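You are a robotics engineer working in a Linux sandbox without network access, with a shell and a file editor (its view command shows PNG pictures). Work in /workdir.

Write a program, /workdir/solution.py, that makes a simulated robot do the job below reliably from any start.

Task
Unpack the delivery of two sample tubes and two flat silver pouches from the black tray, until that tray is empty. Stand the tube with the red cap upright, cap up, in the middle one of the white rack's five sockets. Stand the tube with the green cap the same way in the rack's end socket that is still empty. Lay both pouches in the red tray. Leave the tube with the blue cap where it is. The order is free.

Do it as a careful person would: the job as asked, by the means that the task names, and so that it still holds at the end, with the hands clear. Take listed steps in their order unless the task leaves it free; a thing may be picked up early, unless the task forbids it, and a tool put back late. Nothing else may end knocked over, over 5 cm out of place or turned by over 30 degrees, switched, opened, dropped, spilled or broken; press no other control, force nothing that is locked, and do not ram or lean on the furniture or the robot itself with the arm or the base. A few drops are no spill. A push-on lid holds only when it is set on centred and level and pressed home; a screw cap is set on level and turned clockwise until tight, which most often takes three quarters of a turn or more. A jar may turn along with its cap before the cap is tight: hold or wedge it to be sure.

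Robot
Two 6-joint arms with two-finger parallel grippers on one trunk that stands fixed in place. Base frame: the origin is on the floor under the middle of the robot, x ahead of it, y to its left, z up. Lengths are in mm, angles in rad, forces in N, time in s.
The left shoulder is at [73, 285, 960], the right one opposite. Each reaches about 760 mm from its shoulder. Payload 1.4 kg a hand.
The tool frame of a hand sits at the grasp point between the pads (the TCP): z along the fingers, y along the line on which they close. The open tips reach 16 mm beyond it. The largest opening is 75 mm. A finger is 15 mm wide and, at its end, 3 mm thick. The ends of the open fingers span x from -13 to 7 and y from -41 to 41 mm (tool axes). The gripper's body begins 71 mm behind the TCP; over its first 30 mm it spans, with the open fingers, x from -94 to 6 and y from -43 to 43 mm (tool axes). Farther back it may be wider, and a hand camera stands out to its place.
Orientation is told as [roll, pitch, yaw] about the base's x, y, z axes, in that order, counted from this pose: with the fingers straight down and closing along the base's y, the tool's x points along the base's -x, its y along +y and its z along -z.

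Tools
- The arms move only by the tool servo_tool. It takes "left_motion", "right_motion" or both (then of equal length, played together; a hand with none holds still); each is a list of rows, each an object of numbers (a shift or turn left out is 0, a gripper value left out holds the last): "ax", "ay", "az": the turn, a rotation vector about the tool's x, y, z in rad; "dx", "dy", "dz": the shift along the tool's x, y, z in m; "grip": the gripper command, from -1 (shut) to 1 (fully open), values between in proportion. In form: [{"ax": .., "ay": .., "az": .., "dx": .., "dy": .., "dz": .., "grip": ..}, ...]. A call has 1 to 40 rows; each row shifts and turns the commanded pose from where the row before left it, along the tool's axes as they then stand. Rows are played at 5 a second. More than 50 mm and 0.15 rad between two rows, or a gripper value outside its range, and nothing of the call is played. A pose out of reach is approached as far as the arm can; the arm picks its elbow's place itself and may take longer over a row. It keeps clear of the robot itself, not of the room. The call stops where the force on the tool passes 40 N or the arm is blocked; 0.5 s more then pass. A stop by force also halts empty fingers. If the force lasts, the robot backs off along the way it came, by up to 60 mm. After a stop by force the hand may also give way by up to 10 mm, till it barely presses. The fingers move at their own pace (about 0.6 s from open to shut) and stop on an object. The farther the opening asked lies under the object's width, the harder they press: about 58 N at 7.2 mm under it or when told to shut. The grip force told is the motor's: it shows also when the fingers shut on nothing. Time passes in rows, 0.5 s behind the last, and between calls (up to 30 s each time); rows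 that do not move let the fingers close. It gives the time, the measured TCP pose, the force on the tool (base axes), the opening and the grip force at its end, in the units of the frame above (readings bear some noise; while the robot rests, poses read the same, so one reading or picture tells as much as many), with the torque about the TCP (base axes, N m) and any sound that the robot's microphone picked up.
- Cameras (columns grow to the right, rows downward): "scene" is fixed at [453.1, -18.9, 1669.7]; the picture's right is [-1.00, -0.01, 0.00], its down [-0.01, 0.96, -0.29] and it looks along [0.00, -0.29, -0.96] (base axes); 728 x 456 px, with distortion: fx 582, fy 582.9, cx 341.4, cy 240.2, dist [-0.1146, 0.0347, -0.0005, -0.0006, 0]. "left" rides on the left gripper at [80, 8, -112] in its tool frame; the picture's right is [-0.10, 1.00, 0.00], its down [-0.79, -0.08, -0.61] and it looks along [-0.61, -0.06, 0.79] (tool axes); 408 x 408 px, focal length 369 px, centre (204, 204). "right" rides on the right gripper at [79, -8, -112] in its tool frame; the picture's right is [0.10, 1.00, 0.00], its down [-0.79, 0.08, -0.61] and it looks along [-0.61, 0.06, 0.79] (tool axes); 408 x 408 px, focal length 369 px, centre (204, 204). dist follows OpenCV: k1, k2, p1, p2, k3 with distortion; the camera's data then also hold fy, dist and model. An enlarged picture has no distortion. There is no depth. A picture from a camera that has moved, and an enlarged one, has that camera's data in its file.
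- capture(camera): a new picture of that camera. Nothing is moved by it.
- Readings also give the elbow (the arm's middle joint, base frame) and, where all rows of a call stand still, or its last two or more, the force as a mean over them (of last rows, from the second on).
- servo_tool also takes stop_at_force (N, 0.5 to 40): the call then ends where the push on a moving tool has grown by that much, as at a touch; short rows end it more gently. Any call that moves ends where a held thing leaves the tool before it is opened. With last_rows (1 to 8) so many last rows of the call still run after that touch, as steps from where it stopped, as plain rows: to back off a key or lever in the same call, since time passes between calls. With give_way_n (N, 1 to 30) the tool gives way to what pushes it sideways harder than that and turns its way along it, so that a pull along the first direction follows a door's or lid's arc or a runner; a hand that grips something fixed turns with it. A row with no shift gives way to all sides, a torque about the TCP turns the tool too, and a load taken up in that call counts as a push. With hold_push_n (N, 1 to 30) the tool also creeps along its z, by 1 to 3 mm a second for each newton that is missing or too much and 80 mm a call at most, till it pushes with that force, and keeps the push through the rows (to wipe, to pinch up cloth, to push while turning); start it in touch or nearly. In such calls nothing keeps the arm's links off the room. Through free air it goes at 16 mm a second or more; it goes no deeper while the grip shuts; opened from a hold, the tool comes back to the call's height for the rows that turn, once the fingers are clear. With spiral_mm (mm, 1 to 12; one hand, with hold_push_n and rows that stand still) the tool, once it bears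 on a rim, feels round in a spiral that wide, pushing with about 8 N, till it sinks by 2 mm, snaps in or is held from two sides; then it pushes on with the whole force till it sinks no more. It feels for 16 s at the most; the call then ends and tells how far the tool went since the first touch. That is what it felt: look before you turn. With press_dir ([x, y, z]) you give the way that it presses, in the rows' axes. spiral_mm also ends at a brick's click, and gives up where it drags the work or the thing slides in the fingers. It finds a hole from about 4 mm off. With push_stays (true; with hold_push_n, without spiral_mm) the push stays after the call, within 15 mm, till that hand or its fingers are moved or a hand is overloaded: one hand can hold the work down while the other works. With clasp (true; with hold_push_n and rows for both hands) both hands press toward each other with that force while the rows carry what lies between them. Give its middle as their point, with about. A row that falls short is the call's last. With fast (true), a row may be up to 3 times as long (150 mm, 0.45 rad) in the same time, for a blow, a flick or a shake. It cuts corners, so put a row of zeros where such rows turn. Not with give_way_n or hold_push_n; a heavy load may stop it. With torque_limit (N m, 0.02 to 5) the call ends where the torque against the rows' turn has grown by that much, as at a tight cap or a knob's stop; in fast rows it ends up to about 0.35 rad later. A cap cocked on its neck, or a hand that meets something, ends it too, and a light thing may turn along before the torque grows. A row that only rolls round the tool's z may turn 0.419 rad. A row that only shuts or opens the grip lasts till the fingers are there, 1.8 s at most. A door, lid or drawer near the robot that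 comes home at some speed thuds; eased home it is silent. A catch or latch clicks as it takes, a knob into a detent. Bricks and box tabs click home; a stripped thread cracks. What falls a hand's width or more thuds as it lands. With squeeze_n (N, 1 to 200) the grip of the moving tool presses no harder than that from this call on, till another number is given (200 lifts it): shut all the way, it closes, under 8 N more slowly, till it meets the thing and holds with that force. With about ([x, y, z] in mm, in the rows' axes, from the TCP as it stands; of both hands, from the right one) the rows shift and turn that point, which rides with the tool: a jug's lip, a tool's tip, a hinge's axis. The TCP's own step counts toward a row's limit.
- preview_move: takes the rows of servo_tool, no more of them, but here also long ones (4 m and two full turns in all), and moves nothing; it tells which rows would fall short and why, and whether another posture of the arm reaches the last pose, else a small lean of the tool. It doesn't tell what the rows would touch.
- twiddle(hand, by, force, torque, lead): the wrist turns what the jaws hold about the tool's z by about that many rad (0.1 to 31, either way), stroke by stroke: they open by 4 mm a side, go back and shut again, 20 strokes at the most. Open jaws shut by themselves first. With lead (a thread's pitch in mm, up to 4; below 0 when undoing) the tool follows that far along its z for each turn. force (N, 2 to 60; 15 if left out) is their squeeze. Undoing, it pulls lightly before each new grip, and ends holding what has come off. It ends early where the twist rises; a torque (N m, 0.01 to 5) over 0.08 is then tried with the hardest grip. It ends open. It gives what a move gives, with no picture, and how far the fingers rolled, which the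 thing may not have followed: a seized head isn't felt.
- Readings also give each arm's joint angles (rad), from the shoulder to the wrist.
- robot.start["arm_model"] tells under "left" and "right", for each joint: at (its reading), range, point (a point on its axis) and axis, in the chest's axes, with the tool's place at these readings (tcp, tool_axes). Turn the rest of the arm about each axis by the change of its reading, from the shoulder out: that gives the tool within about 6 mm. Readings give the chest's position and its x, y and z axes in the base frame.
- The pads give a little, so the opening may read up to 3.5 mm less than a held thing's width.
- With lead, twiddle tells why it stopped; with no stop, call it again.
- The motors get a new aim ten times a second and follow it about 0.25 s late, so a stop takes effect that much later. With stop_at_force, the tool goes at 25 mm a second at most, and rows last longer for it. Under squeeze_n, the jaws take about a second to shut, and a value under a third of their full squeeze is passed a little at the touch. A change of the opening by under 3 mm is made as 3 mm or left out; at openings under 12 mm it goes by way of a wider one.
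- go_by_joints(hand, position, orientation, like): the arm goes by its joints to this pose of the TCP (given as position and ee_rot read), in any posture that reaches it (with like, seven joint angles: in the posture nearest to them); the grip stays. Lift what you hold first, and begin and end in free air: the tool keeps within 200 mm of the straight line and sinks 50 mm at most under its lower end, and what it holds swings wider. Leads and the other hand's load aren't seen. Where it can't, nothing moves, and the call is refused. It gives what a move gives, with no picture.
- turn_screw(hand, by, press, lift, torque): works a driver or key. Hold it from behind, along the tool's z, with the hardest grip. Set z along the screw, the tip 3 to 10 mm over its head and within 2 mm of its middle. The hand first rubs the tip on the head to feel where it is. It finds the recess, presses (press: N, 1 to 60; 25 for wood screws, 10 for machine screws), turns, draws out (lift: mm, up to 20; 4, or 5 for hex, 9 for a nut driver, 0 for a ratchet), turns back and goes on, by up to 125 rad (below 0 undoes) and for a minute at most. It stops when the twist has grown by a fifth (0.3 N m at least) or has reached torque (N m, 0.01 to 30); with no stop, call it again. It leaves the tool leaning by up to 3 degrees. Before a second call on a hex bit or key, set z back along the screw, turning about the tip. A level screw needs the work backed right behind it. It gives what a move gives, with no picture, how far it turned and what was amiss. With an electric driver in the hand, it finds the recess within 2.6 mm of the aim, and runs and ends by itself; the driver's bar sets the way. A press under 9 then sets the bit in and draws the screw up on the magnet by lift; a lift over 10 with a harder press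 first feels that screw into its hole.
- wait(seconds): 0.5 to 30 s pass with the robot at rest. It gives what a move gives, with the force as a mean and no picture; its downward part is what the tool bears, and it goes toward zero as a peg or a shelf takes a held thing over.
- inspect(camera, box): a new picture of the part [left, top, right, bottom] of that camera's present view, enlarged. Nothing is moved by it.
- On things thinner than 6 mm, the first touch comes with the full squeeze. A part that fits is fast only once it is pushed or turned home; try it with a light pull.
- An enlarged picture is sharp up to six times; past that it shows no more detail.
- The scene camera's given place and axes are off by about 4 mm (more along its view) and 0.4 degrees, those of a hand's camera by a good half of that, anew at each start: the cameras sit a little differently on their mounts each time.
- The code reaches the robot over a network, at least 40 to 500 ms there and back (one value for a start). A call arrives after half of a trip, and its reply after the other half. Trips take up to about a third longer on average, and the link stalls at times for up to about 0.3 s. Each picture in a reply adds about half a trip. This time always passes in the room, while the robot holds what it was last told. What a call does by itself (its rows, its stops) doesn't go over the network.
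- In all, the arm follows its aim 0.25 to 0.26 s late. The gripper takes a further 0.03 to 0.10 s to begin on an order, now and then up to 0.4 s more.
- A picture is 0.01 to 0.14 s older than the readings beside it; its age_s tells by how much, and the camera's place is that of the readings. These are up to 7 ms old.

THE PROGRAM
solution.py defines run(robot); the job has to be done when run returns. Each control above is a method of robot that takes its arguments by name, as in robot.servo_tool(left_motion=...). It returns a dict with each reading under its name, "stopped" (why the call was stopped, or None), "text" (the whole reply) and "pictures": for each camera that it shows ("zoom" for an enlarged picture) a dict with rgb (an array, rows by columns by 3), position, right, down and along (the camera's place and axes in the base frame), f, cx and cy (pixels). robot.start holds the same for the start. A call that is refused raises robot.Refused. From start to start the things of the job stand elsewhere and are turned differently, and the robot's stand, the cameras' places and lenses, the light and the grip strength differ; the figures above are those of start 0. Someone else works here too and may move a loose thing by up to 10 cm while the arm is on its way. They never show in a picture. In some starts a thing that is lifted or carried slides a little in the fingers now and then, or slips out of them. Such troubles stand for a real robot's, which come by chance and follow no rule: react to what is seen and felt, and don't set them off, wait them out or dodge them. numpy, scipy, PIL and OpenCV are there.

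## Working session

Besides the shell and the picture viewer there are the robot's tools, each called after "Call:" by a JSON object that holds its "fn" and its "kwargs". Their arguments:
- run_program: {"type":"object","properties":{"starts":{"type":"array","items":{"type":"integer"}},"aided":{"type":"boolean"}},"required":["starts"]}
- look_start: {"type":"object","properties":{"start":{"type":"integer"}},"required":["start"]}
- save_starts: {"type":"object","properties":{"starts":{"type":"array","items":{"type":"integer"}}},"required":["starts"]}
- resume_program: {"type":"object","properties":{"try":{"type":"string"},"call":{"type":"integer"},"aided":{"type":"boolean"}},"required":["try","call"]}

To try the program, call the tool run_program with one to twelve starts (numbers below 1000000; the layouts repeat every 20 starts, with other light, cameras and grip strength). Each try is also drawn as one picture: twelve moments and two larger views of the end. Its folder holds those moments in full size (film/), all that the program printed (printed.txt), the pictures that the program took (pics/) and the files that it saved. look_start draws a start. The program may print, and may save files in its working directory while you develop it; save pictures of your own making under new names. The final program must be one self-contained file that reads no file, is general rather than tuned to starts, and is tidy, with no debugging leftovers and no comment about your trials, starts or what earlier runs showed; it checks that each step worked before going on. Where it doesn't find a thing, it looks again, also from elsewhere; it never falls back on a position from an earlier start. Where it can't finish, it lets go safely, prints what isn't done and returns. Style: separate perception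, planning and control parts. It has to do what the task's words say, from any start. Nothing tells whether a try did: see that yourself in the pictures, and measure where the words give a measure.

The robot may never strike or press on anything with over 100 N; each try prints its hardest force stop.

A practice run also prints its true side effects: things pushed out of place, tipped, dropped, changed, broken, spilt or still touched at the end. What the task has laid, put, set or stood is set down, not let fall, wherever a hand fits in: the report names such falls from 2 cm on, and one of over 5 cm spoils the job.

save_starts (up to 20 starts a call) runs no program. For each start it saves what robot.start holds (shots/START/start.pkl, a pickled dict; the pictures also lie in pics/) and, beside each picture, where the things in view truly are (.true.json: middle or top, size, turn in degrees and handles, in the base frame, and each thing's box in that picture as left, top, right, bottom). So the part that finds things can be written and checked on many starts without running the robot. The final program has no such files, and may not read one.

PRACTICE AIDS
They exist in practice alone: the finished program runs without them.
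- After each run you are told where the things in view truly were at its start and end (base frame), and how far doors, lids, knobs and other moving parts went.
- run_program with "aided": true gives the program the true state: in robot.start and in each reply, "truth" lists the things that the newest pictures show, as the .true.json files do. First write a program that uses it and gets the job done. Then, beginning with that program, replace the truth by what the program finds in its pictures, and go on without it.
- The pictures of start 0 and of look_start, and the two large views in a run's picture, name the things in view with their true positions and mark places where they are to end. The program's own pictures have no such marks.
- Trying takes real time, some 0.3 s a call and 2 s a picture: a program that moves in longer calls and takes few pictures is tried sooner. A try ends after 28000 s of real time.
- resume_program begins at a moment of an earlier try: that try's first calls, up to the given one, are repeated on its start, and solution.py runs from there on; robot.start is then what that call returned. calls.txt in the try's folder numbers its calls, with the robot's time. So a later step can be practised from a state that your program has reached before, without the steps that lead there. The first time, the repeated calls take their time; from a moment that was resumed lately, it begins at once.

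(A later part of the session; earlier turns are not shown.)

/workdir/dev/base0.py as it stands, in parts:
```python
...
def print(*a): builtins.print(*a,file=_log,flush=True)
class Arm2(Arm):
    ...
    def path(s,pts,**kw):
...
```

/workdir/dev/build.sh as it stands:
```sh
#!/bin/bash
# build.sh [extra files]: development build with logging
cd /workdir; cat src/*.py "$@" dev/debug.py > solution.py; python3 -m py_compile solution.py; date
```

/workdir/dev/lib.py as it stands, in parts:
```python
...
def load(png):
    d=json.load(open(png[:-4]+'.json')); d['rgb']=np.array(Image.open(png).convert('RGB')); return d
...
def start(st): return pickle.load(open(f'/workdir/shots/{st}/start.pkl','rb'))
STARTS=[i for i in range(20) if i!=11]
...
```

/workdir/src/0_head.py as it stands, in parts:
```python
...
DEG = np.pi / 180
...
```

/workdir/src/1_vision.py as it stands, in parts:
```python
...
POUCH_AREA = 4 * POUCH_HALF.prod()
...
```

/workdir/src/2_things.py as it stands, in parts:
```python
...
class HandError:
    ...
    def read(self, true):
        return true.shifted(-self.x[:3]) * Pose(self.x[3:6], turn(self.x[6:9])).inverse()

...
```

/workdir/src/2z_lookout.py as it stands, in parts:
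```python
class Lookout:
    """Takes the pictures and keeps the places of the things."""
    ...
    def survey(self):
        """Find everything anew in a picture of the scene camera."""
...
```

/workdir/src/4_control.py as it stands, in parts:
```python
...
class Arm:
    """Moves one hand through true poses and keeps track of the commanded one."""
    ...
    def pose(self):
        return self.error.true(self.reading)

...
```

```bash
cd /workdir && cat > /tmp/t2.py <<'P'
exec(open('/workdir/dev/lib.py').read())
def note(*a,**k): pass
class Fake:
    def __init__(s,start,pics): s.start=start; s.pics=list(pics)
    def capture(s,camera): return {'pictures':{'scene':s.pics.pop(0)}}
seen=set()
for run in sorted((os.path.basename(r) for r in glob.glob('/workdir/runs/0*_start*')),reverse=True):
    st=int(run.split('start')[1]); fs=sorted(glob.glob(f'/workdir/runs/{run}/pics/*_scene.png'))
    if (st in seen and run[:3]<'012') or len(fs)<2 or not os.path.exists(f'/workdir/runs/{run}/calls.pkl'): continue
    seen.add(st); r=Fake(start(st),[load(fs[1]),load(fs[-1])]); lk=Lookout(r,Arm(r,'right')); out=run
    for k in range(2):
        lk.survey(); out+=' | %s %s '%(len(lk.fixtures),len(lk.tubes))+' '.join('(%.0f %.0f y%.0f s%.2f)'%(*p.pose.p[:2],p.pose.yaw/DEG,p.size) for p in lk.pouches)+' foil %.2f'%(len(lk.foil_in_tray)*6.25/POUCH_AREA)
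    print(out)
for st in STARTS:
    if st in seen: continue
    s=start(st); r=Fake(s,[s['pictures']['scene']]); lk=Lookout(r,Arm(r,'right')); lk.survey()
    print(st,' | %s %s '%(len(lk.fixtures),len(lk.tubes))+' '.join('(%.0f %.0f y%.0f s%.2f)'%(*p.pose.p[:2],p.pose.yaw/DEG,p.size) for p in lk.pouches)+' foil %.2f'%(len(lk.foil_in_tray)*6.25/POUCH_AREA))
P
python3 /tmp/t2.py; dev/build.sh
```

```text
013_start6 | 3 3 (418 -598 y-90 s1.04) (548 -598 y-84 s1.01) foil 0.00 | 3 3 (418 -598 y-90 s1.04) (548 -598 y-84 s1.01) foil 0.00
013_start5 | 3 3 (427 -548 y-90 s1.04) (557 -548 y-84 s1.01) foil 0.00 | 3 3 (427 -548 y-90 s1.04) (557 -548 y-84 s1.01) foil 0.00
013_start3 | 3 3 (465 -550 y-90 s1.05) (595 -552 y-84 s1.03) foil 0.00 | 3 3 (465 -550 y-90 s1.05) (595 -552 y-84 s1.03) foil 0.00
013_start2 | 3 3 (428 -553 y-90 s1.05) (558 -553 y-84 s1.02) foil 0.00 | 3 3 (428 -553 y-90 s1.05) (558 -553 y-84 s1.02) foil 0.00
013_start1 | 3 3 (478 -490 y-90 s1.02) (605 -490 y-84 s1.01) foil 0.00 | 3 3 (478 -490 y-90 s1.02) (605 -490 y-84 s1.01) foil 0.00
013_start0 | 3 3 (482 -555 y-90 s1.00) (610 -555 y-84 s1.00) foil 0.00 | 3 3 (482 -555 y-90 s1.00) (610 -555 y-84 s1.00) foil 0.00
012_start6 | 3 3 (418 -598 y-90 s1.04) (548 -598 y-84 s1.01) foil 0.00 | 3 3 (555 -615 y-84 s0.99) (443 -628 y-84 s0.96) foil 0.00
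012_start5 | 3 3 (427 -548 y-90 s1.04) (557 -548 y-84 s1.01) foil 0.00 | 3 3 (430 -580 y-87 s0.93) (535 -568 y-81 s0.91) foil 0.00
012_start3 | 3 3 (465 -550 y-90 s1.05) (595 -552 y-84 s1.03) foil 0.00 | 3 3  foil 0.83
012_start2 | 3 3 (428 -553 y-90 s1.05) (558 -553 y-84 s1.02) foil 0.00 | 3 3 (438 -570 y-90 s1.04) foil 0.35
012_start1 | 3 3 (478 -490 y-90 s1.02) (605 -490 y-84 s1.01) foil 0.00 | 3 3 (472 -457 y81 s1.00) foil 0.41
012_start0 | 3 3 (482 -555 y-90 s1.00) (610 -555 y-84 s1.00) foil 0.00 | 3 3 (490 -573 y-90 s0.96) foil 0.72
010_start10 | 3 3 (422 -598 y-90 s1.04) (550 -600 y-84 s0.99) foil 0.00 | 3 3 (548 -599 y95 s0.75) (394 -584 y90 s0.80) foil 0.00
009_start9 | 3 3 (473 -508 y-90 s1.05) (603 -508 y-84 s1.03) foil 0.00 | 3 3 (466 -519 y45 s0.51) foil 0.12
008_start4 | 3 3 (475 -555 y-90 s1.02) (602 -555 y-84 s1.00) foil 0.00 | 3 3 (475 -555 y-90 s1.02) (602 -555 y-84 s1.00) foil 0.00
7  | 3 2 (430 -492 y-90 s1.05) (560 -495 y-84 s1.05) foil 0.00
8  | 3 3 (548 -550 y-84 s1.04) (420 -550 y-90 s0.87) foil 0.00
12  | 3 3 (467 -555 y-90 s1.05) (595 -555 y-84 s1.04) foil 0.00
13  | 3 3 (470 -550 y-90 s1.05) (600 -550 y-84 s1.04) foil 0.00
14  | 3 3 (552 -613 y-84 s1.06) (422 -610 y-90 s0.97) foil 0.00
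15  | 3 3 (422 -495 y-90 s1.01) (550 -497 y-84 s1.03) foil 0.00
16  | 3 3 (430 -548 y-90 s1.06) (560 -548 y-84 s1.04) foil 0.00
17  | 3 3 (420 -508 y-90 s1.06) (550 -508 y-84 s1.05) foil 0.00
18  | 3 3 (430 -550 y-90 s1.03) (560 -550 y-84 s1.03) foil 0.00
19  | 3 3 (605 -548 y-84 s1.02) (480 -545 y-90 s0.91) foil 0.00
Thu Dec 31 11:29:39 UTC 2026
```

Call:
{"fn": "run_program", "kwargs": {"starts": [20,21,22,23,24,25], "aided": true}}

```text
start 20: the program ran to its end; ended at 249 s after 122 calls; force stops 0; side effects: none; picture: runs/014_start20/film.png
truly, at the start (base frame, mm): suspension tube middle [600.0, -410.0, 786.0], turned 0.0 degrees; tube rack third socket top [540.0, -300.0, 745.0], turned 0.0 degrees; suspension tube middle [480.0, -410.0, 786.0], turned 0.0 degrees; tube rack fifth socket top [620.0, -300.0, 745.0], turned 0.0 degrees; sample pouch middle [475.0, -550.0, 750.0]; tested tray middle [508.0, -150.0, 755.0], turned 94.0 degrees; sample pouch middle [605.0, -550.0, 750.0]; particle sizer drain key middle [402.0, 105.0, 925.0], slid to -0.0 (shut 0.0, open 3.0); particle sizer power switch middle [485.0, 60.0, 820.0], turned to 7.0 degrees (shut -7.0, open 7.0); suspension tube middle [460.0, -300.0, 787.0], turned 0.0 degrees; waste hose middle [405.0, 66.0, 641.0]; tube rack middle [540.0, -300.0, 760.0], turned 0.0 degrees; accessory tray middle [540.0, -500.0, 754.0], turned 0.0 degrees; supply hose middle [382.0, 175.0, 609.0]
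truly, at the end (base frame, mm): suspension tube middle [542.0, -299.0, 787.0], turned 14.0 degrees; tube rack third socket top [540.0, -300.0, 745.0], turned 0.0 degrees; suspension tube middle [622.0, -300.0, 787.0], turned 15.0 degrees; tube rack fifth socket top [620.0, -300.0, 745.0], turned 0.0 degrees; sample pouch middle [484.0, -151.0, 761.0]; tested tray middle [508.0, -150.0, 755.0], turned 94.0 degrees; sample pouch middle [509.0, -152.0, 779.0]; particle sizer drain key middle [402.0, 105.0, 925.0], slid to -0.0 (shut 0.0, open 3.0); particle sizer power switch middle [485.0, 60.0, 820.0], turned to 7.0 degrees (shut -7.0, open 7.0); suspension tube middle [460.0, -300.0, 787.0], turned 0.0 degrees; accessory tray middle [540.0, -500.0, 754.0], turned 0.0 degrees; waste hose middle [405.0, 66.0, 641.0]
truly, parts that move: particle sizer drain key slides from 0 (shut) to 3 (open) mm: -0 at the start, -0 to -0 on the way, -0 at the end; particle sizer power switch turns from -7 (shut) to 7 (open) degrees: 7 at the start, 7 to 7 on the way, 7 at the end; hot plate heat dial turns from 0 (shut) to 180 (open) degrees: 0 at the start, 0 to 0 on the way, 0 at the end
Starting afresh: the pouch isn't where it lay
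Starting afresh: the pouch isn't where it lay
Starting afresh: the pouch isn't where it lay
Starting afresh: the pouch isn't where it lay
Starting afresh: the pouch isn't where it lay
All is unpacked.

start 21: the program ran to its end; ended at 259 s after 117 calls; force stops 0; side effects: none; picture: runs/014_start21/film.png
truly, at the start (base frame, mm): suspension tube middle [600.0, -360.0, 786.0], turned 0.0 degrees; tube rack third socket top [540.0, -250.0, 745.0], turned 0.0 degrees; suspension tube middle [480.0, -360.0, 786.0], turned 0.0 degrees; tube rack fifth socket top [620.0, -250.0, 745.0], turned 0.0 degrees; sample pouch middle [475.0, -500.0, 750.0]; tested tray middle [543.0, -127.0, 755.0], turned 5.0 degrees; sample pouch middle [605.0, -500.0, 750.0]; suspension tube middle [460.0, -250.0, 787.0], turned 0.0 degrees; particle sizer power switch middle [485.0, 110.0, 820.0], turned to 7.0 degrees (shut -7.0, open 7.0); tube rack middle [540.0, -250.0, 760.0], turned 0.0 degrees; waste hose middle [405.0, 116.0, 641.0]; accessory tray middle [540.0, -450.0, 754.0], turned 0.0 degrees; supply hose middle [382.0, 225.0, 609.0]; particle sizer bath lid middle [521.0, 238.0, 1197.0], turned to -0.0 degrees (shut 0.0, open 95.0)
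truly, at the end (base frame, mm): suspension tube middle [542.0, -249.0, 787.0], turned 13.0 degrees; suspension tube middle [623.0, -248.0, 787.0], turned 16.0 degrees; sample pouch middle [544.0, -151.0, 755.0]; tested tray middle [543.0, -127.0, 755.0], turned 5.0 degrees; sample pouch middle [545.0, -120.0, 771.0]; particle sizer power switch middle [485.0, 110.0, 820.0], turned to 7.0 degrees (shut -7.0, open 7.0); suspension tube middle [460.0, -250.0, 787.0], turned 0.0 degrees; accessory tray middle [541.0, -450.0, 754.0], turned 0.0 degrees; waste hose middle [405.0, 116.0, 641.0]; particle sizer bath lid middle [521.0, 238.0, 1197.0], turned to -0.0 degrees (shut 0.0, open 95.0)
truly, parts that move: particle sizer power switch turns from -7 (shut) to 7 (open) degrees: 7 at the start, 7 to 7 on the way, 7 at the end; particle sizer bath lid turns from 0 (shut) to 95 (open) degrees: -0 at the start, -0 to -0 on the way, -0 at the end; hot plate heat dial turns from 0 (shut) to 180 (open) degrees: 0 at the start, 0 to 0 on the way, 0 at the end
Looking again: the fingers have no firm hold of the pouch
Starting afresh: the fingers have no firm hold of the pouch
All is unpacked.

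start 22: the program ran to its end; ended at 245 s after 123 calls; force stops 0; side effects: pouch is still touched; picture: runs/014_start22/film.png
truly, at the start (base frame, mm): suspension tube middle [550.0, -410.0, 786.0], turned 0.0 degrees; tube rack third socket top [490.0, -300.0, 745.0], turned 0.0 degrees; suspension tube middle [430.0, -410.0, 786.0], turned 0.0 degrees; tube rack fifth socket top [570.0, -300.0, 745.0], turned 0.0 degrees; sample pouch middle [425.0, -550.0, 750.0]; tested tray middle [520.0, -143.0, 755.0], turned -10.0 degrees; sample pouch middle [555.0, -550.0, 750.0]; particle sizer power switch middle [435.0, 60.0, 820.0], turned to 7.0 degrees (shut -7.0, open 7.0); suspension tube middle [410.0, -300.0, 787.0], turned 0.0 degrees; waste hose middle [355.0, 66.0, 641.0]; tube rack middle [490.0, -300.0, 760.0], turned 0.0 degrees; accessory tray middle [490.0, -500.0, 754.0], turned 0.0 degrees; supply hose middle [332.0, 175.0, 609.0]; particle sizer bath lid middle [471.0, 188.0, 1197.0], turned to -0.0 degrees (shut 0.0, open 95.0)
truly, at the end (base frame, mm): suspension tube middle [488.0, -299.0, 787.0], turned 16.0 degrees; tube rack third socket top [490.0, -299.0, 745.0], turned 0.0 degrees; suspension tube middle [573.0, -298.0, 787.0], turned 17.0 degrees; tube rack fifth socket top [570.0, -299.0, 745.0], turned 0.0 degrees; sample pouch middle [463.0, -187.0, 780.0]; tested tray middle [520.0, -143.0, 755.0], turned -10.0 degrees; sample pouch middle [245.0, -457.0, 950.0]; suspension tube middle [410.0, -300.0, 787.0], turned 0.0 degrees; particle sizer power switch middle [435.0, 60.0, 820.0], turned to 7.0 degrees (shut -7.0, open 7.0); accessory tray middle [490.0, -500.0, 754.0], turned 0.0 degrees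; particle sizer bath lid middle [471.0, 188.0, 1197.0], turned to -0.0 degrees (shut 0.0, open 95.0); tube rack middle [490.0, -299.0, 760.0], turned 0.0 degrees; waste hose middle [355.0, 66.0, 641.0]; supply hose middle [332.0, 175.0, 609.0]
truly, parts that move: particle sizer power switch turns from -7 (shut) to 7 (open) degrees: 7 at the start, 7 to 7 on the way, 7 at the end; particle sizer bath lid turns from 0 (shut) to 95 (open) degrees: -0 at the start, -0 to -0 on the way, -0 at the end
Looking again: the fingers have no firm hold of the pouch
Starting afresh: the fingers have no firm hold of the pouch
Starting afresh: the pouch isn't where it lay
Looking again: the fingers have no firm hold of the pouch
Starting afresh: the fingers have no firm hold of the pouch
Not in place: the pouches

start 23: the program ran to its end; ended at 236 s after 121 calls; force stops 0; side effects: none; picture: runs/014_start23/film.png
truly, at the start (base frame, mm): suspension tube middle [600.0, -410.0, 786.0], turned 0.0 degrees; tube rack third socket top [540.0, -300.0, 745.0], turned 0.0 degrees; suspension tube middle [480.0, -410.0, 786.0], turned 0.0 degrees; tube rack fifth socket top [620.0, -300.0, 745.0], turned 0.0 degrees; sample pouch middle [475.0, -550.0, 750.0]; tested tray middle [484.0, -137.0, 755.0], turned 174.0 degrees; sample pouch middle [605.0, -550.0, 750.0]; particle sizer power switch middle [485.0, 60.0, 820.0], turned to 7.0 degrees (shut -7.0, open 7.0); suspension tube middle [460.0, -300.0, 787.0], turned 0.0 degrees; waste hose middle [405.0, 66.0, 641.0]; accessory tray middle [540.0, -500.0, 754.0], turned 0.0 degrees; tube rack middle [540.0, -300.0, 760.0], turned 0.0 degrees; supply hose middle [382.0, 175.0, 609.0]; particle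 sizer bath lid middle [521.0, 188.0, 1197.0], turned to -0.0 degrees (shut 0.0, open 95.0)
truly, at the end (base frame, mm): suspension tube middle [539.0, -299.0, 787.0], turned 10.0 degrees; tube rack third socket top [540.0, -300.0, 745.0], turned 0.0 degrees; suspension tube middle [620.0, -300.0, 787.0], turned 13.0 degrees; tube rack fifth socket top [620.0, -300.0, 745.0], turned 0.0 degrees; sample pouch middle [471.0, -173.0, 762.0]; tested tray middle [484.0, -137.0, 755.0], turned 174.0 degrees; sample pouch middle [482.0, -122.0, 768.0]; suspension tube middle [460.0, -300.0, 787.0], turned 0.0 degrees; particle sizer power switch middle [485.0, 60.0, 820.0], turned to 7.0 degrees (shut -7.0, open 7.0); accessory tray middle [540.0, -500.0, 754.0], turned 0.0 degrees; particle sizer bath lid middle [521.0, 188.0, 1197.0], turned to -0.0 degrees (shut 0.0, open 95.0); tube rack middle [540.0, -300.0, 760.0], turned 0.0 degrees; waste hose middle [405.0, 66.0, 641.0]
truly, parts that move: particle sizer power switch turns from -7 (shut) to 7 (open) degrees: 7 at the start, 7 to 7 on the way, 7 at the end; particle sizer bath lid turns from 0 (shut) to 95 (open) degrees: -0 at the start, -0 to -0 on the way, -0 at the end; hot plate heat dial turns from 0 (shut) to 180 (open) degrees: 0 at the start, 0 to 0 on the way, 0 at the end; hot plate power switch turns from -7 (shut) to 7 (open) degrees: -7 at the start, -7 to -7 on the way, -7 at the end
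Looking again: there is no way to the socket for the tube with the green cap
Starting afresh: there is no way to the socket for the tube with the green cap
Starting afresh: the pouch isn't where it lay
All is unpacked.

start 24: the program ran to its end; ended at 229 s after 112 calls; force stops 0; side effects: none; picture: runs/014_start24/film.png
truly, at the start (base frame, mm): suspension tube middle [600.0, -410.0, 786.0], turned 0.0 degrees; tube rack third socket top [540.0, -300.0, 745.0], turned 0.0 degrees; suspension tube middle [480.0, -410.0, 786.0], turned 0.0 degrees; tube rack fifth socket top [620.0, -300.0, 745.0], turned 0.0 degrees; sample pouch middle [475.0, -550.0, 750.0]; tested tray middle [558.0, -160.0, 755.0], turned -85.0 degrees; sample pouch middle [605.0, -550.0, 750.0]; particle sizer power switch middle [485.0, 60.0, 820.0], turned to 7.0 degrees (shut -7.0, open 7.0); suspension tube middle [460.0, -300.0, 787.0], turned 0.0 degrees; waste hose middle [405.0, 66.0, 641.0]; tube rack middle [540.0, -300.0, 760.0], turned 0.0 degrees; supply hose middle [382.0, 175.0, 609.0]; accessory tray middle [540.0, -500.0, 754.0], turned 0.0 degrees; particle sizer bath lid middle [521.0, 188.0, 1197.0], turned to -0.0 degrees (shut 0.0, open 95.0)
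truly, at the end (base frame, mm): suspension tube middle [540.0, -297.0, 787.0], turned 12.0 degrees; suspension tube middle [621.0, -299.0, 787.0], turned 14.0 degrees; sample pouch middle [517.0, -169.0, 761.0]; tested tray middle [558.0, -160.0, 755.0], turned -85.0 degrees; sample pouch middle [565.0, -162.0, 767.0]; suspension tube middle [460.0, -300.0, 787.0], turned 0.0 degrees; particle sizer power switch middle [485.0, 60.0, 820.0], turned to 7.0 degrees (shut -7.0, open 7.0); accessory tray middle [540.0, -500.0, 754.0], turned 0.0 degrees; particle sizer bath lid middle [521.0, 188.0, 1197.0], turned to -0.0 degrees (shut 0.0, open 95.0); tube rack middle [540.0, -300.0, 760.0], turned 0.0 degrees; waste hose middle [405.0, 66.0, 641.0]
truly, parts that move: particle sizer power switch turns from -7 (shut) to 7 (open) degrees: 7 at the start, 7 to 7 on the way, 7 at the end; particle sizer bath lid turns from 0 (shut) to 95 (open) degrees: -0 at the start, -0 to -0 on the way, -0 at the end; hot plate heat dial turns from 0 (shut) to 180 (open) degrees: -0 at the start, -0 to -0 on the way, -0 at the end
Starting afresh: the tube with the green cap isn't in the hand
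Starting afresh: the pouch isn't where it lay
All is unpacked.

start 25: the program ran to its end; ended at 212 s after 110 calls; force stops 0; side effects: none; picture: runs/014_start25/film.png
truly, at the start (base frame, mm): suspension tube middle [550.0, -410.0, 786.0], turned 0.0 degrees; tube rack third socket top [490.0, -300.0, 745.0], turned 0.0 degrees; suspension tube middle [430.0, -410.0, 786.0], turned 0.0 degrees; tube rack fifth socket top [570.0, -300.0, 745.0], turned 0.0 degrees; sample pouch middle [425.0, -550.0, 750.0]; tested tray middle [487.0, -155.0, 755.0], turned -163.0 degrees; sample pouch middle [555.0, -550.0, 750.0]; particle sizer power switch middle [435.0, 60.0, 820.0], turned to 7.0 degrees (shut -7.0, open 7.0); suspension tube middle [410.0, -300.0, 787.0], turned 0.0 degrees; waste hose middle [355.0, 66.0, 641.0]; tube rack middle [490.0, -300.0, 760.0], turned 0.0 degrees; accessory tray middle [490.0, -500.0, 754.0], turned 0.0 degrees; supply hose middle [332.0, 175.0, 609.0]
truly, at the end (base frame, mm): suspension tube middle [491.0, -299.0, 787.0], turned 13.0 degrees; tube rack third socket top [490.0, -300.0, 745.0], turned 0.0 degrees; suspension tube middle [569.0, -299.0, 787.0], turned 17.0 degrees; tube rack fifth socket top [570.0, -300.0, 745.0], turned 0.0 degrees; sample pouch middle [498.0, -174.0, 765.0]; tested tray middle [487.0, -155.0, 755.0], turned -163.0 degrees; sample pouch middle [555.0, -550.0, 750.0]; particle sizer power switch middle [435.0, 60.0, 820.0], turned to 7.0 degrees (shut -7.0, open 7.0); suspension tube middle [410.0, -300.0, 787.0], turned 0.0 degrees; accessory tray middle [490.0, -500.0, 754.0], turned 0.0 degrees; tube rack middle [490.0, -300.0, 760.0], turned 0.0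 degrees; waste hose middle [355.0, 66.0, 641.0]; supply hose middle [332.0, 175.0, 609.0]
truly, parts that move: particle sizer power switch turns from -7 (shut) to 7 (open) degrees: 7 at the start, 7 to 7 on the way, 7 at the end
Starting afresh: the pouch isn't where it lay
Starting afresh: the pouch isn't where it lay
Starting afresh: the pouch isn't where it lay
Starting afresh: the pouch isn't where it lay
Starting afresh: the pouch isn't where it lay
Starting afresh: the pouch isn't where it lay
Starting afresh: the pouch isn't where it lay
Not in place: the pouches
```

```bash
cd /workdir && cat > dev/sl.sh <<'P'
#!/bin/bash
# short log
for r in "$@"; do echo == $r; python3 - $r <<'Q'
import sys,re
L=open(f'/workdir/runs/{sys.argv[1]}/log.txt').read().split('\n'); out=''; last=''
for l in L:
    b=l.split('] ',1)[-1].strip(); n=re.search(r'#(\d+)',l); n=n[1] if n else ''
    if b.startswith(('pinch','plan')): out+=f'\n#{n} '
    if b.startswith('mv'):
        m=re.search(r'off \[(.*?)\].*F \[(.*?)\] w (\S+) g (\S+)(.*)',b); last=f'w{float(m[3]):.0f} o{float(m[1].replace(","," ").split()[-1]):.0f}'
        if m[5].strip(): out+=' !'+m[5].strip()[:50]
    elif b.startswith(('closed','laid')): out+=f' |#{n} '+b+' '+last
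    elif b.startswith('pressed'): out+=' p'+b.strip(']').replace(',',' ').split()[-1]
    elif b.startswith('TRUE') and 'pouch' in b: out+=' | '+re.sub(r'TRUE (\w+ )?(\w+) (\(.*?\)).*',r'T\3',b).replace('.00','')
    elif b.startswith('TRUE') and 'tube' not in b or b.startswith('TRUE tube'): out+=' | '+b[:60]
    elif b.startswith('pouch'): out+=' | '+re.sub(r' z\[.*?\]','',b)
    elif b.startswith(('pinch','lay')): out+=' | '+b.split()[0]+' '+b.split('tilt=')[-1]
    elif b.startswith('slid'): out+=' s'+b.split('x=')[1].replace(',',' ').strip('[]').split()[-1]
    elif b.startswith('swung'): out+=' SW'+b.split('r=')[1]
    elif b.startswith('in ['): out+=' |'+b
    elif b.startswith('tubes='): out+=f' |#{n} SURVEY '+re.sub(r' z\[.*?\]','',b.split('pouches=')[1])
    elif b.startswith(('TROUBLE','Traceback')): out+=f' |#{n} '+b
print(re.sub(' +',' ',out))
Q
done
P
chmod +x dev/sl.sh; dev/sl.sh 014_start2{0,1,2,3,4,5} | cut -c1-1100
```

```text
== 014_start20
 |#3 SURVEY ((<[ 602.4 -552.4 742.9] yaw-84.0>, 1.03), (<[ 472.4 -549.9 742.9] yaw-90.0>, 1.05)) foil=0.00 out=0.00 | TRUE tube rack (540.00, -300.00, 760.00) size (214.00, 60.00
#5 s1.3 SW[-1.1 -0. ] s0.09 s-0.01 |in [ 0.4 -0.6 -13.8] |#25 SURVEY ((<[ 602.4 -552.4 742.9] yaw-84.0>, 1.03), (<[ 472.4 -549.9 742.9] yaw-90.0>, 1.05)) foil=0.00 out=0.00
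#25 s0.88 SW[-1.2 -0.1] s-0.02 s0.02 |in [ 1.2 0.7 -13.1] |#45 SURVEY ((<[ 602.4 -552.4 742.9] yaw-84.0>, 1.03), (<[ 472.4 -549.9 742.9] yaw-90.0>, 1.05)) foil=0.00 out=0.00
#45 | pinch 0.00 | pouch was=<[ 472.4 -549.9 742.9] yaw-90.0> found=((<[ 477.4 -552.4 742.9] yaw-90.0>, 0.95)) p5.8 p5.5 |#54 closed [ 5.7 -1. 5.6] w24 o20 | lay 0.00 | T(495, -147, 904) | T(495, -146, 814) |#62 laid [ 2.1 -0.8 21.3] w14 o17 | T(500, -143, 766) |#68 SURVEY ((<[ 602.4 -552.4 742.9] yaw-84.0>, 1.03)) foil=0.38 out=0.00
#68 | pinch 36.00 | pouch was=<[ 602.4 -552.4 742.9] yaw-84.0> found=((<[ 599.9 -577.4 742.9] yaw0.0>, 0.68)) |#70 TROUBLE the pouch isn't where it lay |#74 SURVEY ((<[ 602.4 -552.4 742.9] yaw-84.0>, 1.03)) foil=0.38 out=0.00
#74 | pinch 38.00 | pouch was=<[ 602.4 -552.4 742.9] yaw-84.0> found=((<[ 597.4 -577.4 742.9] yaw6.0>, 0.60)) |#76 TROUBLE the pouch isn't where it lay |#80 SURVEY ((<[ 602.4 -552.4 742.9] yaw-84.0>, 1.03)) foil=0.38 out=0.00
#80 | pinch 38.00 | pouch was=<[ 602.4 -552.4 742.9] yaw-84.0> found=((<[ 597.4 -577.4 742.9] yaw6.0>, 0.61)) |#82 TROUBLE the pouch isn't where it lay |#86 SURVEY ((<[ 602.4 -552.4 742.9] yaw-84.0>, 1.03)) foil=0.38 out=0.00
#86 | pinch 38.00 | pouch was=<[ 602.4 -552.4 742.9] yaw-84.0> found=((<[ 597.4 -577.4 742.9] yaw6.0>, 0.60)) |#88 TROUBLE the pouch isn't where it lay |#92 SURVEY ((<[ 602.4 -552.4 742.9] yaw-84.0>, 1.03)) foil=0.38 out=0.00
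#92 | pinch 38.00 | pouch was=<[ 602.4 -552.4 742.9] yaw-84.0> found=((<[ 597.4 -577.4 742.9] yaw6.0>, 0.61)) |#94 TROUBLE the pouch isn't where it lay |#98 SURVEY ((<[ 602.4 -552.4 742.9] yaw-84.0>, 1.03)) foil=0.39 out=0.00
#98 | pinch 38.00 | pouch was=<[ 602.4 -552.4 742.9] yaw-84.0> found=((<[ 604.9 -554.9 742.9] yaw-84.0>, 0.61)) p3.6 p2.3 p1.9 |#108 closed [12.3 -4.2 2.3] w25 o18 | lay 36.00 | T(509, -144, 902) | T(513, -145, 827) |#116 laid [ 2.4 1.6 12.8] w22 o6 | T(484, -151, 761) | T(509, -152, 779) |#122 SURVEY () foil=0.59 out=0.00
== 014_start21
 |#3 SURVEY ((<[ 472.3 -500.1 738.8] yaw-90.0>, 1.00), (<[ 602.3 -500.1 738.8] yaw-84.0>, 0.91)) foil=0.00 out=0.00 | TRUE tube rack (540.00, -250.00, 760.00) size (214.00, 60.00
#5 s0.5 SW[-0.6, -0.75] s0.01 s-0.03 SW[0.18, -0.13] |in [ -0.9 1.1 -14.7] |#25 SURVEY ((<[ 472.3 -500.1 738.8] yaw-90.0>, 1.01), (<[ 602.3 -500.1 738.8] yaw-84.0>, 0.92)) foil=0.00 out=0.00
#25 s0.76 SW[-0.78, -0.63] s0.03 s-0.06 |in [ 0.8 0.1 -13.6] |#45 SURVEY ((<[ 472.3 -500.1 738.8] yaw-90.0>, 1.01), (<[ 602.3 -500.1 738.8] yaw-84.0>, 0.92)) foil=0.00 out=0.00
#45 | pinch 0.00 | pouch was=<[ 472.3 -500.1 738.8] yaw-90.0> found=((<[ 474.8 -502.6 738.8] yaw-90.0>, 0.91)) p2.2 p2.1 |#54 closed [ 1.4 -0.2 2. ] w23 o15 | lay 12.00 |#58 TROUBLE the fingers have no firm hold of the pouch | T(522, -351, 757) | lay 12.00 |#60 TROUBLE the fingers have no firm hold of the pouch |#62 laid [ 1.6 -0.9 10.2] w1 o7 |#70 SURVEY ((<[ 602.3 -500.1 738.8] yaw-84.0>, 0.92), (<[ 519.8 -350.1 738.8] yaw-60.0>, 0.82)) foil=0.00 out=0.00
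#70 | pinch 0.00 | pouch was=<[ 519.8 -350.1 738.8] yaw-60.0> found=((<[ 519.8 -347.6 738.8] yaw-60.0>, 0.81)) p0.8 p0.9 |#79 closed [-0.33, -0.93, 0.62] w23 o14 | lay 12.00 | T(536, -140, 916) | T(539, -141, 824) |#87 laid [ 1.8 0.8 12.6] w14 o8 | T(545, -146, 764) |#93 SURVEY ((<[ 602.3 -500.1 738.8] yaw-84.0>, 0.92)) foil=0.68 out=0.00
#93 | pinch 34.00 | pouch was=<[ 602.3 -500.1 738.8] yaw-84.0> found=((<[ 604.8 -505.1 738.8] yaw-87.0>, 0.63)) p3.1 p1.9 p1.3 |#103 closed [ 9.6 -4.1 0.4] w22 o18 | lay 36.00 | T(533, -124, 896) | T(536, -123, 818) |#111 laid [ 3.9 2.7 13.5] w5 o8 | T(544, -151, 755) | T(545, -120, 771) |#117 SURVEY () foil=0.89 out=0.00
== 014_start22
 |#3 SURVEY ((<[ 420. -547.5 748.2] yaw-90.0>, 1.03), (<[ 550. -547.5 748.2] yaw-84.0>, 1.01)) foil=0.00 out=0.00
#5 s0.61 SW[-0.83, 0.44] s-0.27 s-0.05 SW[0. 2.7] |in [ 1.9 0.3 -10.1] |#25 SURVEY ((<[ 420. -547.5 748.2] yaw-90.0>, 1.03), (<[ 547.5 -547.5 748.2] yaw-84.0>, 1.00)) foil=0.00 out=0.00
#25 s0.2 SW[-1.5 0.1] s0.03 s-0.05 |in [ 2.2 0.7 -13.2] |#45 SURVEY ((<[ 420. -547.5 748.2] yaw-90.0>, 1.03), (<[ 550. -547.5 748.2] yaw-84.0>, 1.01)) foil=0.00 out=0.00
#45 | pinch 0.00 | pouch was=<[ 420. -547.5 748.2] yaw-90.0> found=((<[ 422.5 -547.5 748.2] yaw-90.0>, 0.91)) p3.3 p2.9 |#55 closed [ 7.7 -0.2 3.5] w22 o16 | lay 0.00 |#59 TROUBLE the fingers have no firm hold of the pouch | T(485, -471, 762) | lay 0.00 |#61 TROUBLE the fingers have no firm hold of the pouch |#63 laid [-0.1 0.2 6.3] w0 o6 |#71 SURVEY ((<[ 552.5 -547.5 748.2] yaw-90.0>, 0.89)) foil=0.00 out=0.00
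#71 | pinch 24.00 | pouch was=<[ 552.5 -547.5 748.2] yaw-90.0> found=((<[ 554.3 -572.5 748.2] yaw-168.0>, 0.68)) |#73 TROUBLE the pouch isn't where it lay |#77 SURVEY ((<[ 552.5 -547.5 748.2] yaw-90.0>, 0.89)) foil=0.00 out=0.00
#77 | pinch 24.00 | pouch was=<[ 552.5 -547.5 748.2] yaw-90.0> found=((<[ 554.6 -572.2 748.2] yaw-164.2>, 0.68)) p1.5 p0.8 |#86 closed [12.1 -6.5 2. ] w22 o17 | lay 24.00 |#89 TROUBLE the fingers have no firm hold of the pouch | T(478, -472, 760) | T(543, -543, 761) | lay 24.00 |#90 TROUBLE the fingers have no firm hold of the pouch |#92 laid [ 1.7 -0.4 9.8] w0 o10 | T(467, -467, 760) | T(514, -546, 755) |#100 SURVEY ((<[ 495.1 -547.4 748.2] yaw102.1>, 0.73)) foil=0.00 out=0.00
#100 | pinch 6.00 | pouch was=<[ 495.1 -547.4 748.2] yaw102.1> found=((<[ 502.6 -544.9 748.2] yaw78.0>, 0.76)) p7. p6.2 |#109 closed [10.3 -1.7 3.2] w13 o15 | lay 8.00 | T(478, -172, 822) | T(515, -162, 888) | T(475, -181, 783) | T(516, -161, 804) |#117 laid [ 3.9 1.2 16.6] w5 o16 | T(469, -181, 781) | T(519, -135, 779) | T(463, -187, 780) | T(245, -457, 950) |#123 SURVEY () foil=0.14 out=0.00
== 014_start23
 |#3 SURVEY ((<[ 462.6 -547.4 746.5] yaw-90.0>, 1.04), (<[ 590.1 -547.4 746.5] yaw-84.0>, 1.00)) foil=0.00 out=0.00
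#5 s0.4 SW[ 1.2 -0.3] |#12 TROUBLE there is no way to the socket for the tube with the green cap s-0.17 |#16 TROUBLE there is no way to the socket for the tube with the green cap s-0.02 s0.07 SW[-0.5, 0.02] |#28 SURVEY ((<[ 590.1 -547.4 746.5] yaw-84.0>, 1.00), (<[ 462.6 -547.4 746.5] yaw-90.0>, 1.03)) foil=0.00 out=0.00
#28 s0.5 SW[0.74, -0.08] s0.05 s0.05 SW[0.69, 0.4] |in [ 0.7 -0.6 -15.9] |#48 SURVEY ((<[ 462.6 -547.4 746.5] yaw-90.0>, 1.04), (<[ 590.1 -547.4 746.5] yaw-84.0>, 1.00)) foil=0.00 out=0.00
#48 s0.6 SW[ 1.5 -0.4] s0.03 s0.06 |in [ -0.8 0.3 -14. ] |#68 SURVEY ((<[ 462.6 -547.4 746.5] yaw-90.0>, 1.04), (<[ 590.1 -547.4 746.5] yaw-84.0>, 1.00)) foil=0.00 out=0.00
#68 | pinch 2.00 | pouch was=<[ 462.6 -547.4 746.5] yaw-90.0> found=((<[ 465.1 -547.4 746.5] yaw-90.0>, 0.86)) p4.2 p3.8 |#78 closed [ 4. -0.7 3.9] w17 o18 | lay 0.00 | T(477, -157, 901) | T(480, -156, 817) |#86 laid [ 2.8 0.6 13.7] w15 o7 | T(476, -164, 764) |#92 SURVEY ((<[ 590.1 -547.4 746.5] yaw-84.0>, 1.00)) foil=0.42 out=0.01
#92 | pinch 38.00 | pouch was=<[ 590.1 -547.4 746.5] yaw-84.0> found=((<[ 587.6 -572.4 746.5] yaw6.0>, 0.61)) |#94 TROUBLE the pouch isn't where it lay |#98 SURVEY ((<[ 590.1 -547.4 746.5] yaw-84.0>, 1.00)) foil=0.42 out=0.01
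#98 | pinch 36.00 | pouch was=<[ 590.1 -547.4 746.5] yaw-84.0> found=((<[ 590.1 -569.9 746.5] yaw6.0>, 0.64)) p6.5 p5.8 |#107 closed [12.3 -5.2 4.7] w22 o18 | lay 36.00 | T(479, -133, 900) | T(480, -132, 815) |#115 laid [1.8 1.5 9.4] w10 o2 | T(471, -173, 762) | T(482, -122, 768) |#121 SURVEY () foil=0.88 out=0.02
== 014_start24
 |#3 SURVEY ((<[ 469.9 -560.1 754.9] yaw-90.0>, 1.03), (<[ 597.4 -560.1 754.9] yaw-84.0>, 1.01)) foil=0.00 out=0.00
#5 s0.02 SW[-1.8 -0.3] |#16 TROUBLE the tube with the green cap isn't in the hand |#19 SURVEY ((<[ 469.9 -560.1 754.9] yaw-90.0>, 1.03), (<[ 597.4 -560.1 754.9] yaw-84.0>, 1.01)) foil=0.00 out=0.00
#19 s0.31 SW[-1.0, -0.28] s-0.07 s-0.05 |in [ 0.7 0.3 -13.5] |#39 SURVEY ((<[ 469.9 -560.1 754.9] yaw-90.0>, 1.03), (<[ 597.4 -560.1 754.9] yaw-84.0>, 1.02)) foil=0.00 out=0.00
#39 s0.37 SW[-0.47, -0.15] s0.01 s-0.01 |in [ 2.3 0.3 -11.6] |#59 SURVEY ((<[ 469.9 -560.1 754.9] yaw-90.0>, 1.03), (<[ 597.4 -560.1 754.9] yaw-84.0>, 1.02)) foil=0.00 out=0.00
#59 | pinch 0.00 | pouch was=<[ 469.9 -560.1 754.9] yaw-90.0> found=((<[ 472.4 -560.1 754.9] yaw-90.0>, 0.87)) p5.3 p5. |#68 closed [6.6 0.1 5.1] w24 o20 | lay 0.00 | T(539, -169, 896) | T(542, -167, 815) |#76 laid [ 3.8 1.4 14.5] w21 o13 | T(536, -164, 761) |#82 SURVEY ((<[ 597.4 -560.1 754.9] yaw-84.0>, 1.02)) foil=0.22 out=0.00
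#82 | pinch 36.00 | pouch was=<[ 597.4 -560.1 754.9] yaw-84.0> found=((<[ 594.9 -585.1 754.9] yaw6.0>, 0.64)) |#84 TROUBLE the pouch isn't where it lay |#88 SURVEY ((<[ 597.4 -560.1 754.9] yaw-84.0>, 1.02)) foil=0.21 out=0.00
#88 | pinch 34.00 | pouch was=<[ 597.4 -560.1 754.9] yaw-84.0> found=((<[ 602.4 -565.1 754.9] yaw-90.0>, 0.65)) p4.3 p2.9 p2.1 |#98 closed [13.8 -3.9 3.1] w23 o22 | lay 36.30 | T(566, -161, 900) | T(567, -156, 801) |#106 laid [ 3.3 2.7 15.6] w6 o13 | T(517, -169, 761) | T(565, -162, 767) |#112 SURVEY () foil=0.66 out=0.00
== 014_start25
 |#3 SURVEY ((<[ 417.5 -542.5 749.2] yaw-90.0>, 1.05), (<[ 547.5 -545. 749.2] yaw-84.0>, 1.00)) foil=0.00 out=0.00
#5 s0.2 SW[0.3 1.1] s-0.19 s-0.02 SW[0.4 2.4] |in [ 2.3 -0.1 -9.9] |#25 SURVEY ((<[ 417.5 -542.5 749.2] yaw-90.0>, 1.05), (<[ 547.5 -545. 749.2] yaw-84.0>, 1.00)) foil=0.00 out=0.00
#25 s-0.4 SW[-0.56, 0.38] s-0.05 s-0.06 SW[0.1 2.4] |in [ -0.3 0.6 -13.8] |#45 SURVEY ((<[ 417.5 -542.5 749.2] yaw-90.0>, 1.05), (<[ 547.5 -545. 749.2] yaw-84.0>, 1.00)) foil=0.00 out=0.00
#45 | pinch 0.00 | pouch was=<[ 417.5 -542.5 749.2] yaw-90.0> found=((<[ 420. -545. 749.2] yaw-90.0>, 0.92)) p2.1 p1.8 |#54 closed [ 7.6 -1.1 2.1] w23 o14 | lay 0.00 | T(497, -170, 909) | T(498, -170, 819) |#62 laid [ 1.4 0.1 14.4] w12 o12 | T(498, -174, 765) |#68 SURVEY ((<[ 547.5 -545. 749.2] yaw-84.0>, 1.00)) foil=0.29 out=0.00
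#68 | pinch 24.00 | pouch was=<[ 547.5 -545. 749.2] yaw-84.0> found=((<[ 535. -570. 749.2] yaw6.0>, 0.80)) |#70 TROUBLE the pouch isn't where it lay |#74 SURVEY ((<[ 547.5 -545. 749.2] yaw-84.0>, 1.00)) foil=0.29 out=0.00
#74 | pinch 24.00 | pouch was=<[ 547.5 -545. 749.2] yaw-84.0> found=((<[ 545.1 -570.9 749.2] yaw-166.3>, 0.78)) |#76 TROUBLE the pouch isn't where it lay |#80 SURVEY ((<[ 547.5 -545. 749.2] yaw-84.0>, 1.00)) foil=0.29 out=0.00
#80 | pinch 26.00 | pouch was=<[ 547.5 -545. 749.2] yaw-84.0> found=((<[ 532.5 -570. 749.2] yaw6.0>, 0.85)) |#82 TROUBLE the pouch isn't where it lay |#86 SURVEY ((<[ 547.5 -545. 749.2] yaw-84.0>, 1.00)) foil=0.29 out=0.00
#86 | pinch 26.00 | pouch was=<[ 547.5 -545. 749.2] yaw-84.0> found=((<[ 532.5 -570. 749.2] yaw6.0>, 0.83)) |#88 TROUBLE the pouch isn't where it lay |#92 SURVEY ((<[ 547.5 -545. 749.2] yaw-84.0>, 1.00)) foil=0.29 out=0.00
#92 | pinch 26.00 | pouch was=<[ 547.5 -545. 749.2] yaw-84.0> found=((<[ 532.5 -570. 749.2] yaw6.0>, 0.83)) |#94 TROUBLE the pouch isn't where it lay |#98 SURVEY ((<[ 547.5 -545. 749.2] yaw-84.0>, 1.00)) foil=0.29 out=0.00
#98 | pinch 26.00 | pouch was=<[ 547.5 -545. 749.2] yaw-84.0> found=((<[ 532.5 -570. 749.2] yaw6.0>, 0.83)) |#100 TROUBLE the pouch isn't where it lay |#104 SURVEY ((<[ 547.5 -545. 749.2] yaw-84.0>, 1.00)) foil=0.29 out=0.00
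#104 | pinch 26.00 | pouch was=<[ 547.5 -545. 749.2] yaw-84.0> found=((<[ 532.5 -570. 749.2] yaw6.0>, 0.83)) |#106 TROUBLE the pouch isn't where it lay |#110 SURVEY ((<[ 547.5 -545. 749.2] yaw-84.0>, 1.00)) foil=0.29 out=0.00
```

```bash
cd /workdir && python3 - <<'P'
import pickle,re
for run,a,b in (('014_start21',52,59),('014_start22',53,60),('014_start22',84,90),('014_start24',10,17)):
    c=pickle.load(open(f'runs/{run}/calls.pkl','rb')); print('==',run)
    for i in range(a,b+1):
        n,kw,r=c[i]
        if n=='servo_tool': print(i,len(kw['right_motion']),'t%.1f'%r['clock'],[round(x) for x in r['right_position']],'w',r['right_gripper_width'],'g',r['right_grasp_force'],r['stopped'],[l for l in r['text'].split('\n') if 'sound' in l or 'hear' in l])
        else: print(i,n)
P
grep -a -n -E "#1[0-6]\]" runs/014_start24/log.txt | cut -c1-200; ls runs/014_start24/pics | head -30 | tr '\n' ' '
```

```text
== 014_start21
52 6 t100.3 [474, -494, 761] w 43.2 g 0.9 None []
53 6 t103.6 [475, -493, 761] w 22.9 g 8.6 None []
54 3 t104.9 [475, -493, 761] w 22.9 g 7.9 None []
55 9 t107.5 [468, -491, 793] w 22.6 g 6.8 None []
56 10 t110.2 [470, -493, 904] w 22.6 g 6.3 None []
57 19 t113.6 [540, -284, 920] w 0.6 g 0.1 stopped in row 11 (right hand): the held thing left the tool; the commanded pose is now the measured one []
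58 9 t116.1 [537, -141, 922] w 0.6 g 0.1 None []
59 19 t120.7 [473, -493, 915] w 0.6 g 0.1 None []
== 014_start22
53 6 t92.6 [428, -551, 766] w 24.1 g 1.9 stopped in row 3 (right hand): the held thing left the tool; the commanded pose is now the measured one []
54 3 t94.0 [427, -551, 764] w 21.8 g 10.2 None []
55 3 t95.2 [427, -551, 764] w 21.9 g 10.2 None []
56 9 t98.4 [414, -548, 794] w 20.2 g 10.3 None []
57 10 t101.0 [417, -550, 903] w 20.2 g 11.0 None []
58 21 t103.8 [499, -415, 921] w 0.0 g 3.1 stopped in row 9 (right hand): the held thing left the tool; the commanded pose is now the measured one []
59 13 t107.0 [514, -156, 923] w 0.0 g 3.3 None []
60 21 t111.9 [418, -549, 915] w 0.0 g 3.5 None []
== 014_start22
84 6 t162.5 [562, -545, 766] w 42.8 g 1.0 None []
85 6 t165.6 [565, -547, 767] w 21.2 g 6.5 None []
86 3 t166.8 [564, -548, 767] w 21.8 g 9.8 None []
87 10 t169.9 [547, -538, 797] w 18.4 g 8.8 None []
88 10 t171.6 [554, -538, 846] w 0.0 g 16.1 stopped in row 5 (right hand): the held thing left the tool; the commanded pose is now the measured one []
89 7 t173.6 [552, -539, 908] w 0.0 g 15.3 None []
90 capture
== 014_start24
10 3 t18.2 [485, -413, 819] w 50.1 g 0.0 None []
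11 4 t20.5 [485, -413, 819] w 21.0 g 22.2 None []
12 capture
13 6 t23.1 [481, -411, 869] w 0.0 g 0.1 stopped in row 6 (right hand): the held thing left the tool; the commanded pose is now the measured one []
14 2 t24.1 [481, -412, 870] w 0.0 g 0.2 None []
15 8 t26.3 [587, -330, 882] w 0.0 g 0.5 None []
16 capture
17 4 t29.3 [587, -332, 882] w 45.1 g 0.0 None []
17:[18s #10]    mv r 3 aim [ 477.5 -421.3  815.8] off [2.2 0.3 5.6] tilt 28.04 F [0.1, -0.4, 0.9] w 50.10 g 0.00 
18:[20s #11]    mv r 4 aim [ 477.5 -421.3  815.8] off [ 2.1 -0.   5.5] tilt 28.04 F [0.  0.1 2.9] w 21.00 g 22.20 
19:[20s #12] glance good=True x=[-1.9 -5.5  2.5  2.2 -3.5 -1.1] r=[0.89, 0.08, 0.81] seen={black tray:(1.00, 58), red tray:(0.00, 0), rack:(0.58, 74)}
20:[20s #12] slid shares=[1.0] x=[-0.27, 0.56, 0.02]
21:[20s #12] swung same=[1.0, 0.45, 0.63] best=[1.0, 0.95, 1.0] x=[-0.   1.5 -0.1] r=[-1.8 -0.3]
22:[20s #12] held held=<[38.4 -1.2 63.9] yaw161.9 z[-26.6   1.8 -50.7]>
23:[24s #14]    mv r 6 aim [ 477.5 -421.3  879.3] off [-2.   0.9 -6.8] tilt 26.56 F [-0.2 -0.5 -2.4] w 0.00 g 0.20 
24:[26s #15]    mv r 8 aim [ 582.  -336.6  879.3] off [ 0.5 -2.3  4.6] tilt 28.55 F [-10.8   0.8  -1.6] w 0.00 g 0.50 
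25:[26s #16] glance good=True x=[-1.9 -7.5  2.1  2.7 -3.3 -1.7] r=[1.2 0.1 0.7] seen={black tray:(1.00, 24), red tray:(0.64, 11), rack:(1.00, 63)}
26:[26s #16] TROUBLE the tube with the green cap isn't in the hand
000_left.json 000_left.png 000_right.json 000_right.png 000_scene.json 000_scene.png 004_scene.json 004_scene.png 007_right.json 007_right.png 009_right.json 009_right.png 012_right.json 012_right.png 015_right.json 015_right.png 020_right.json 020_right.png 024_scene.json 024_scene.png 027_right.json 027_right.png 029_right.json 029_right.png 033_right.json 033_right.png 036_right.json 036_right.png 039_right.json 039_right.png 
```

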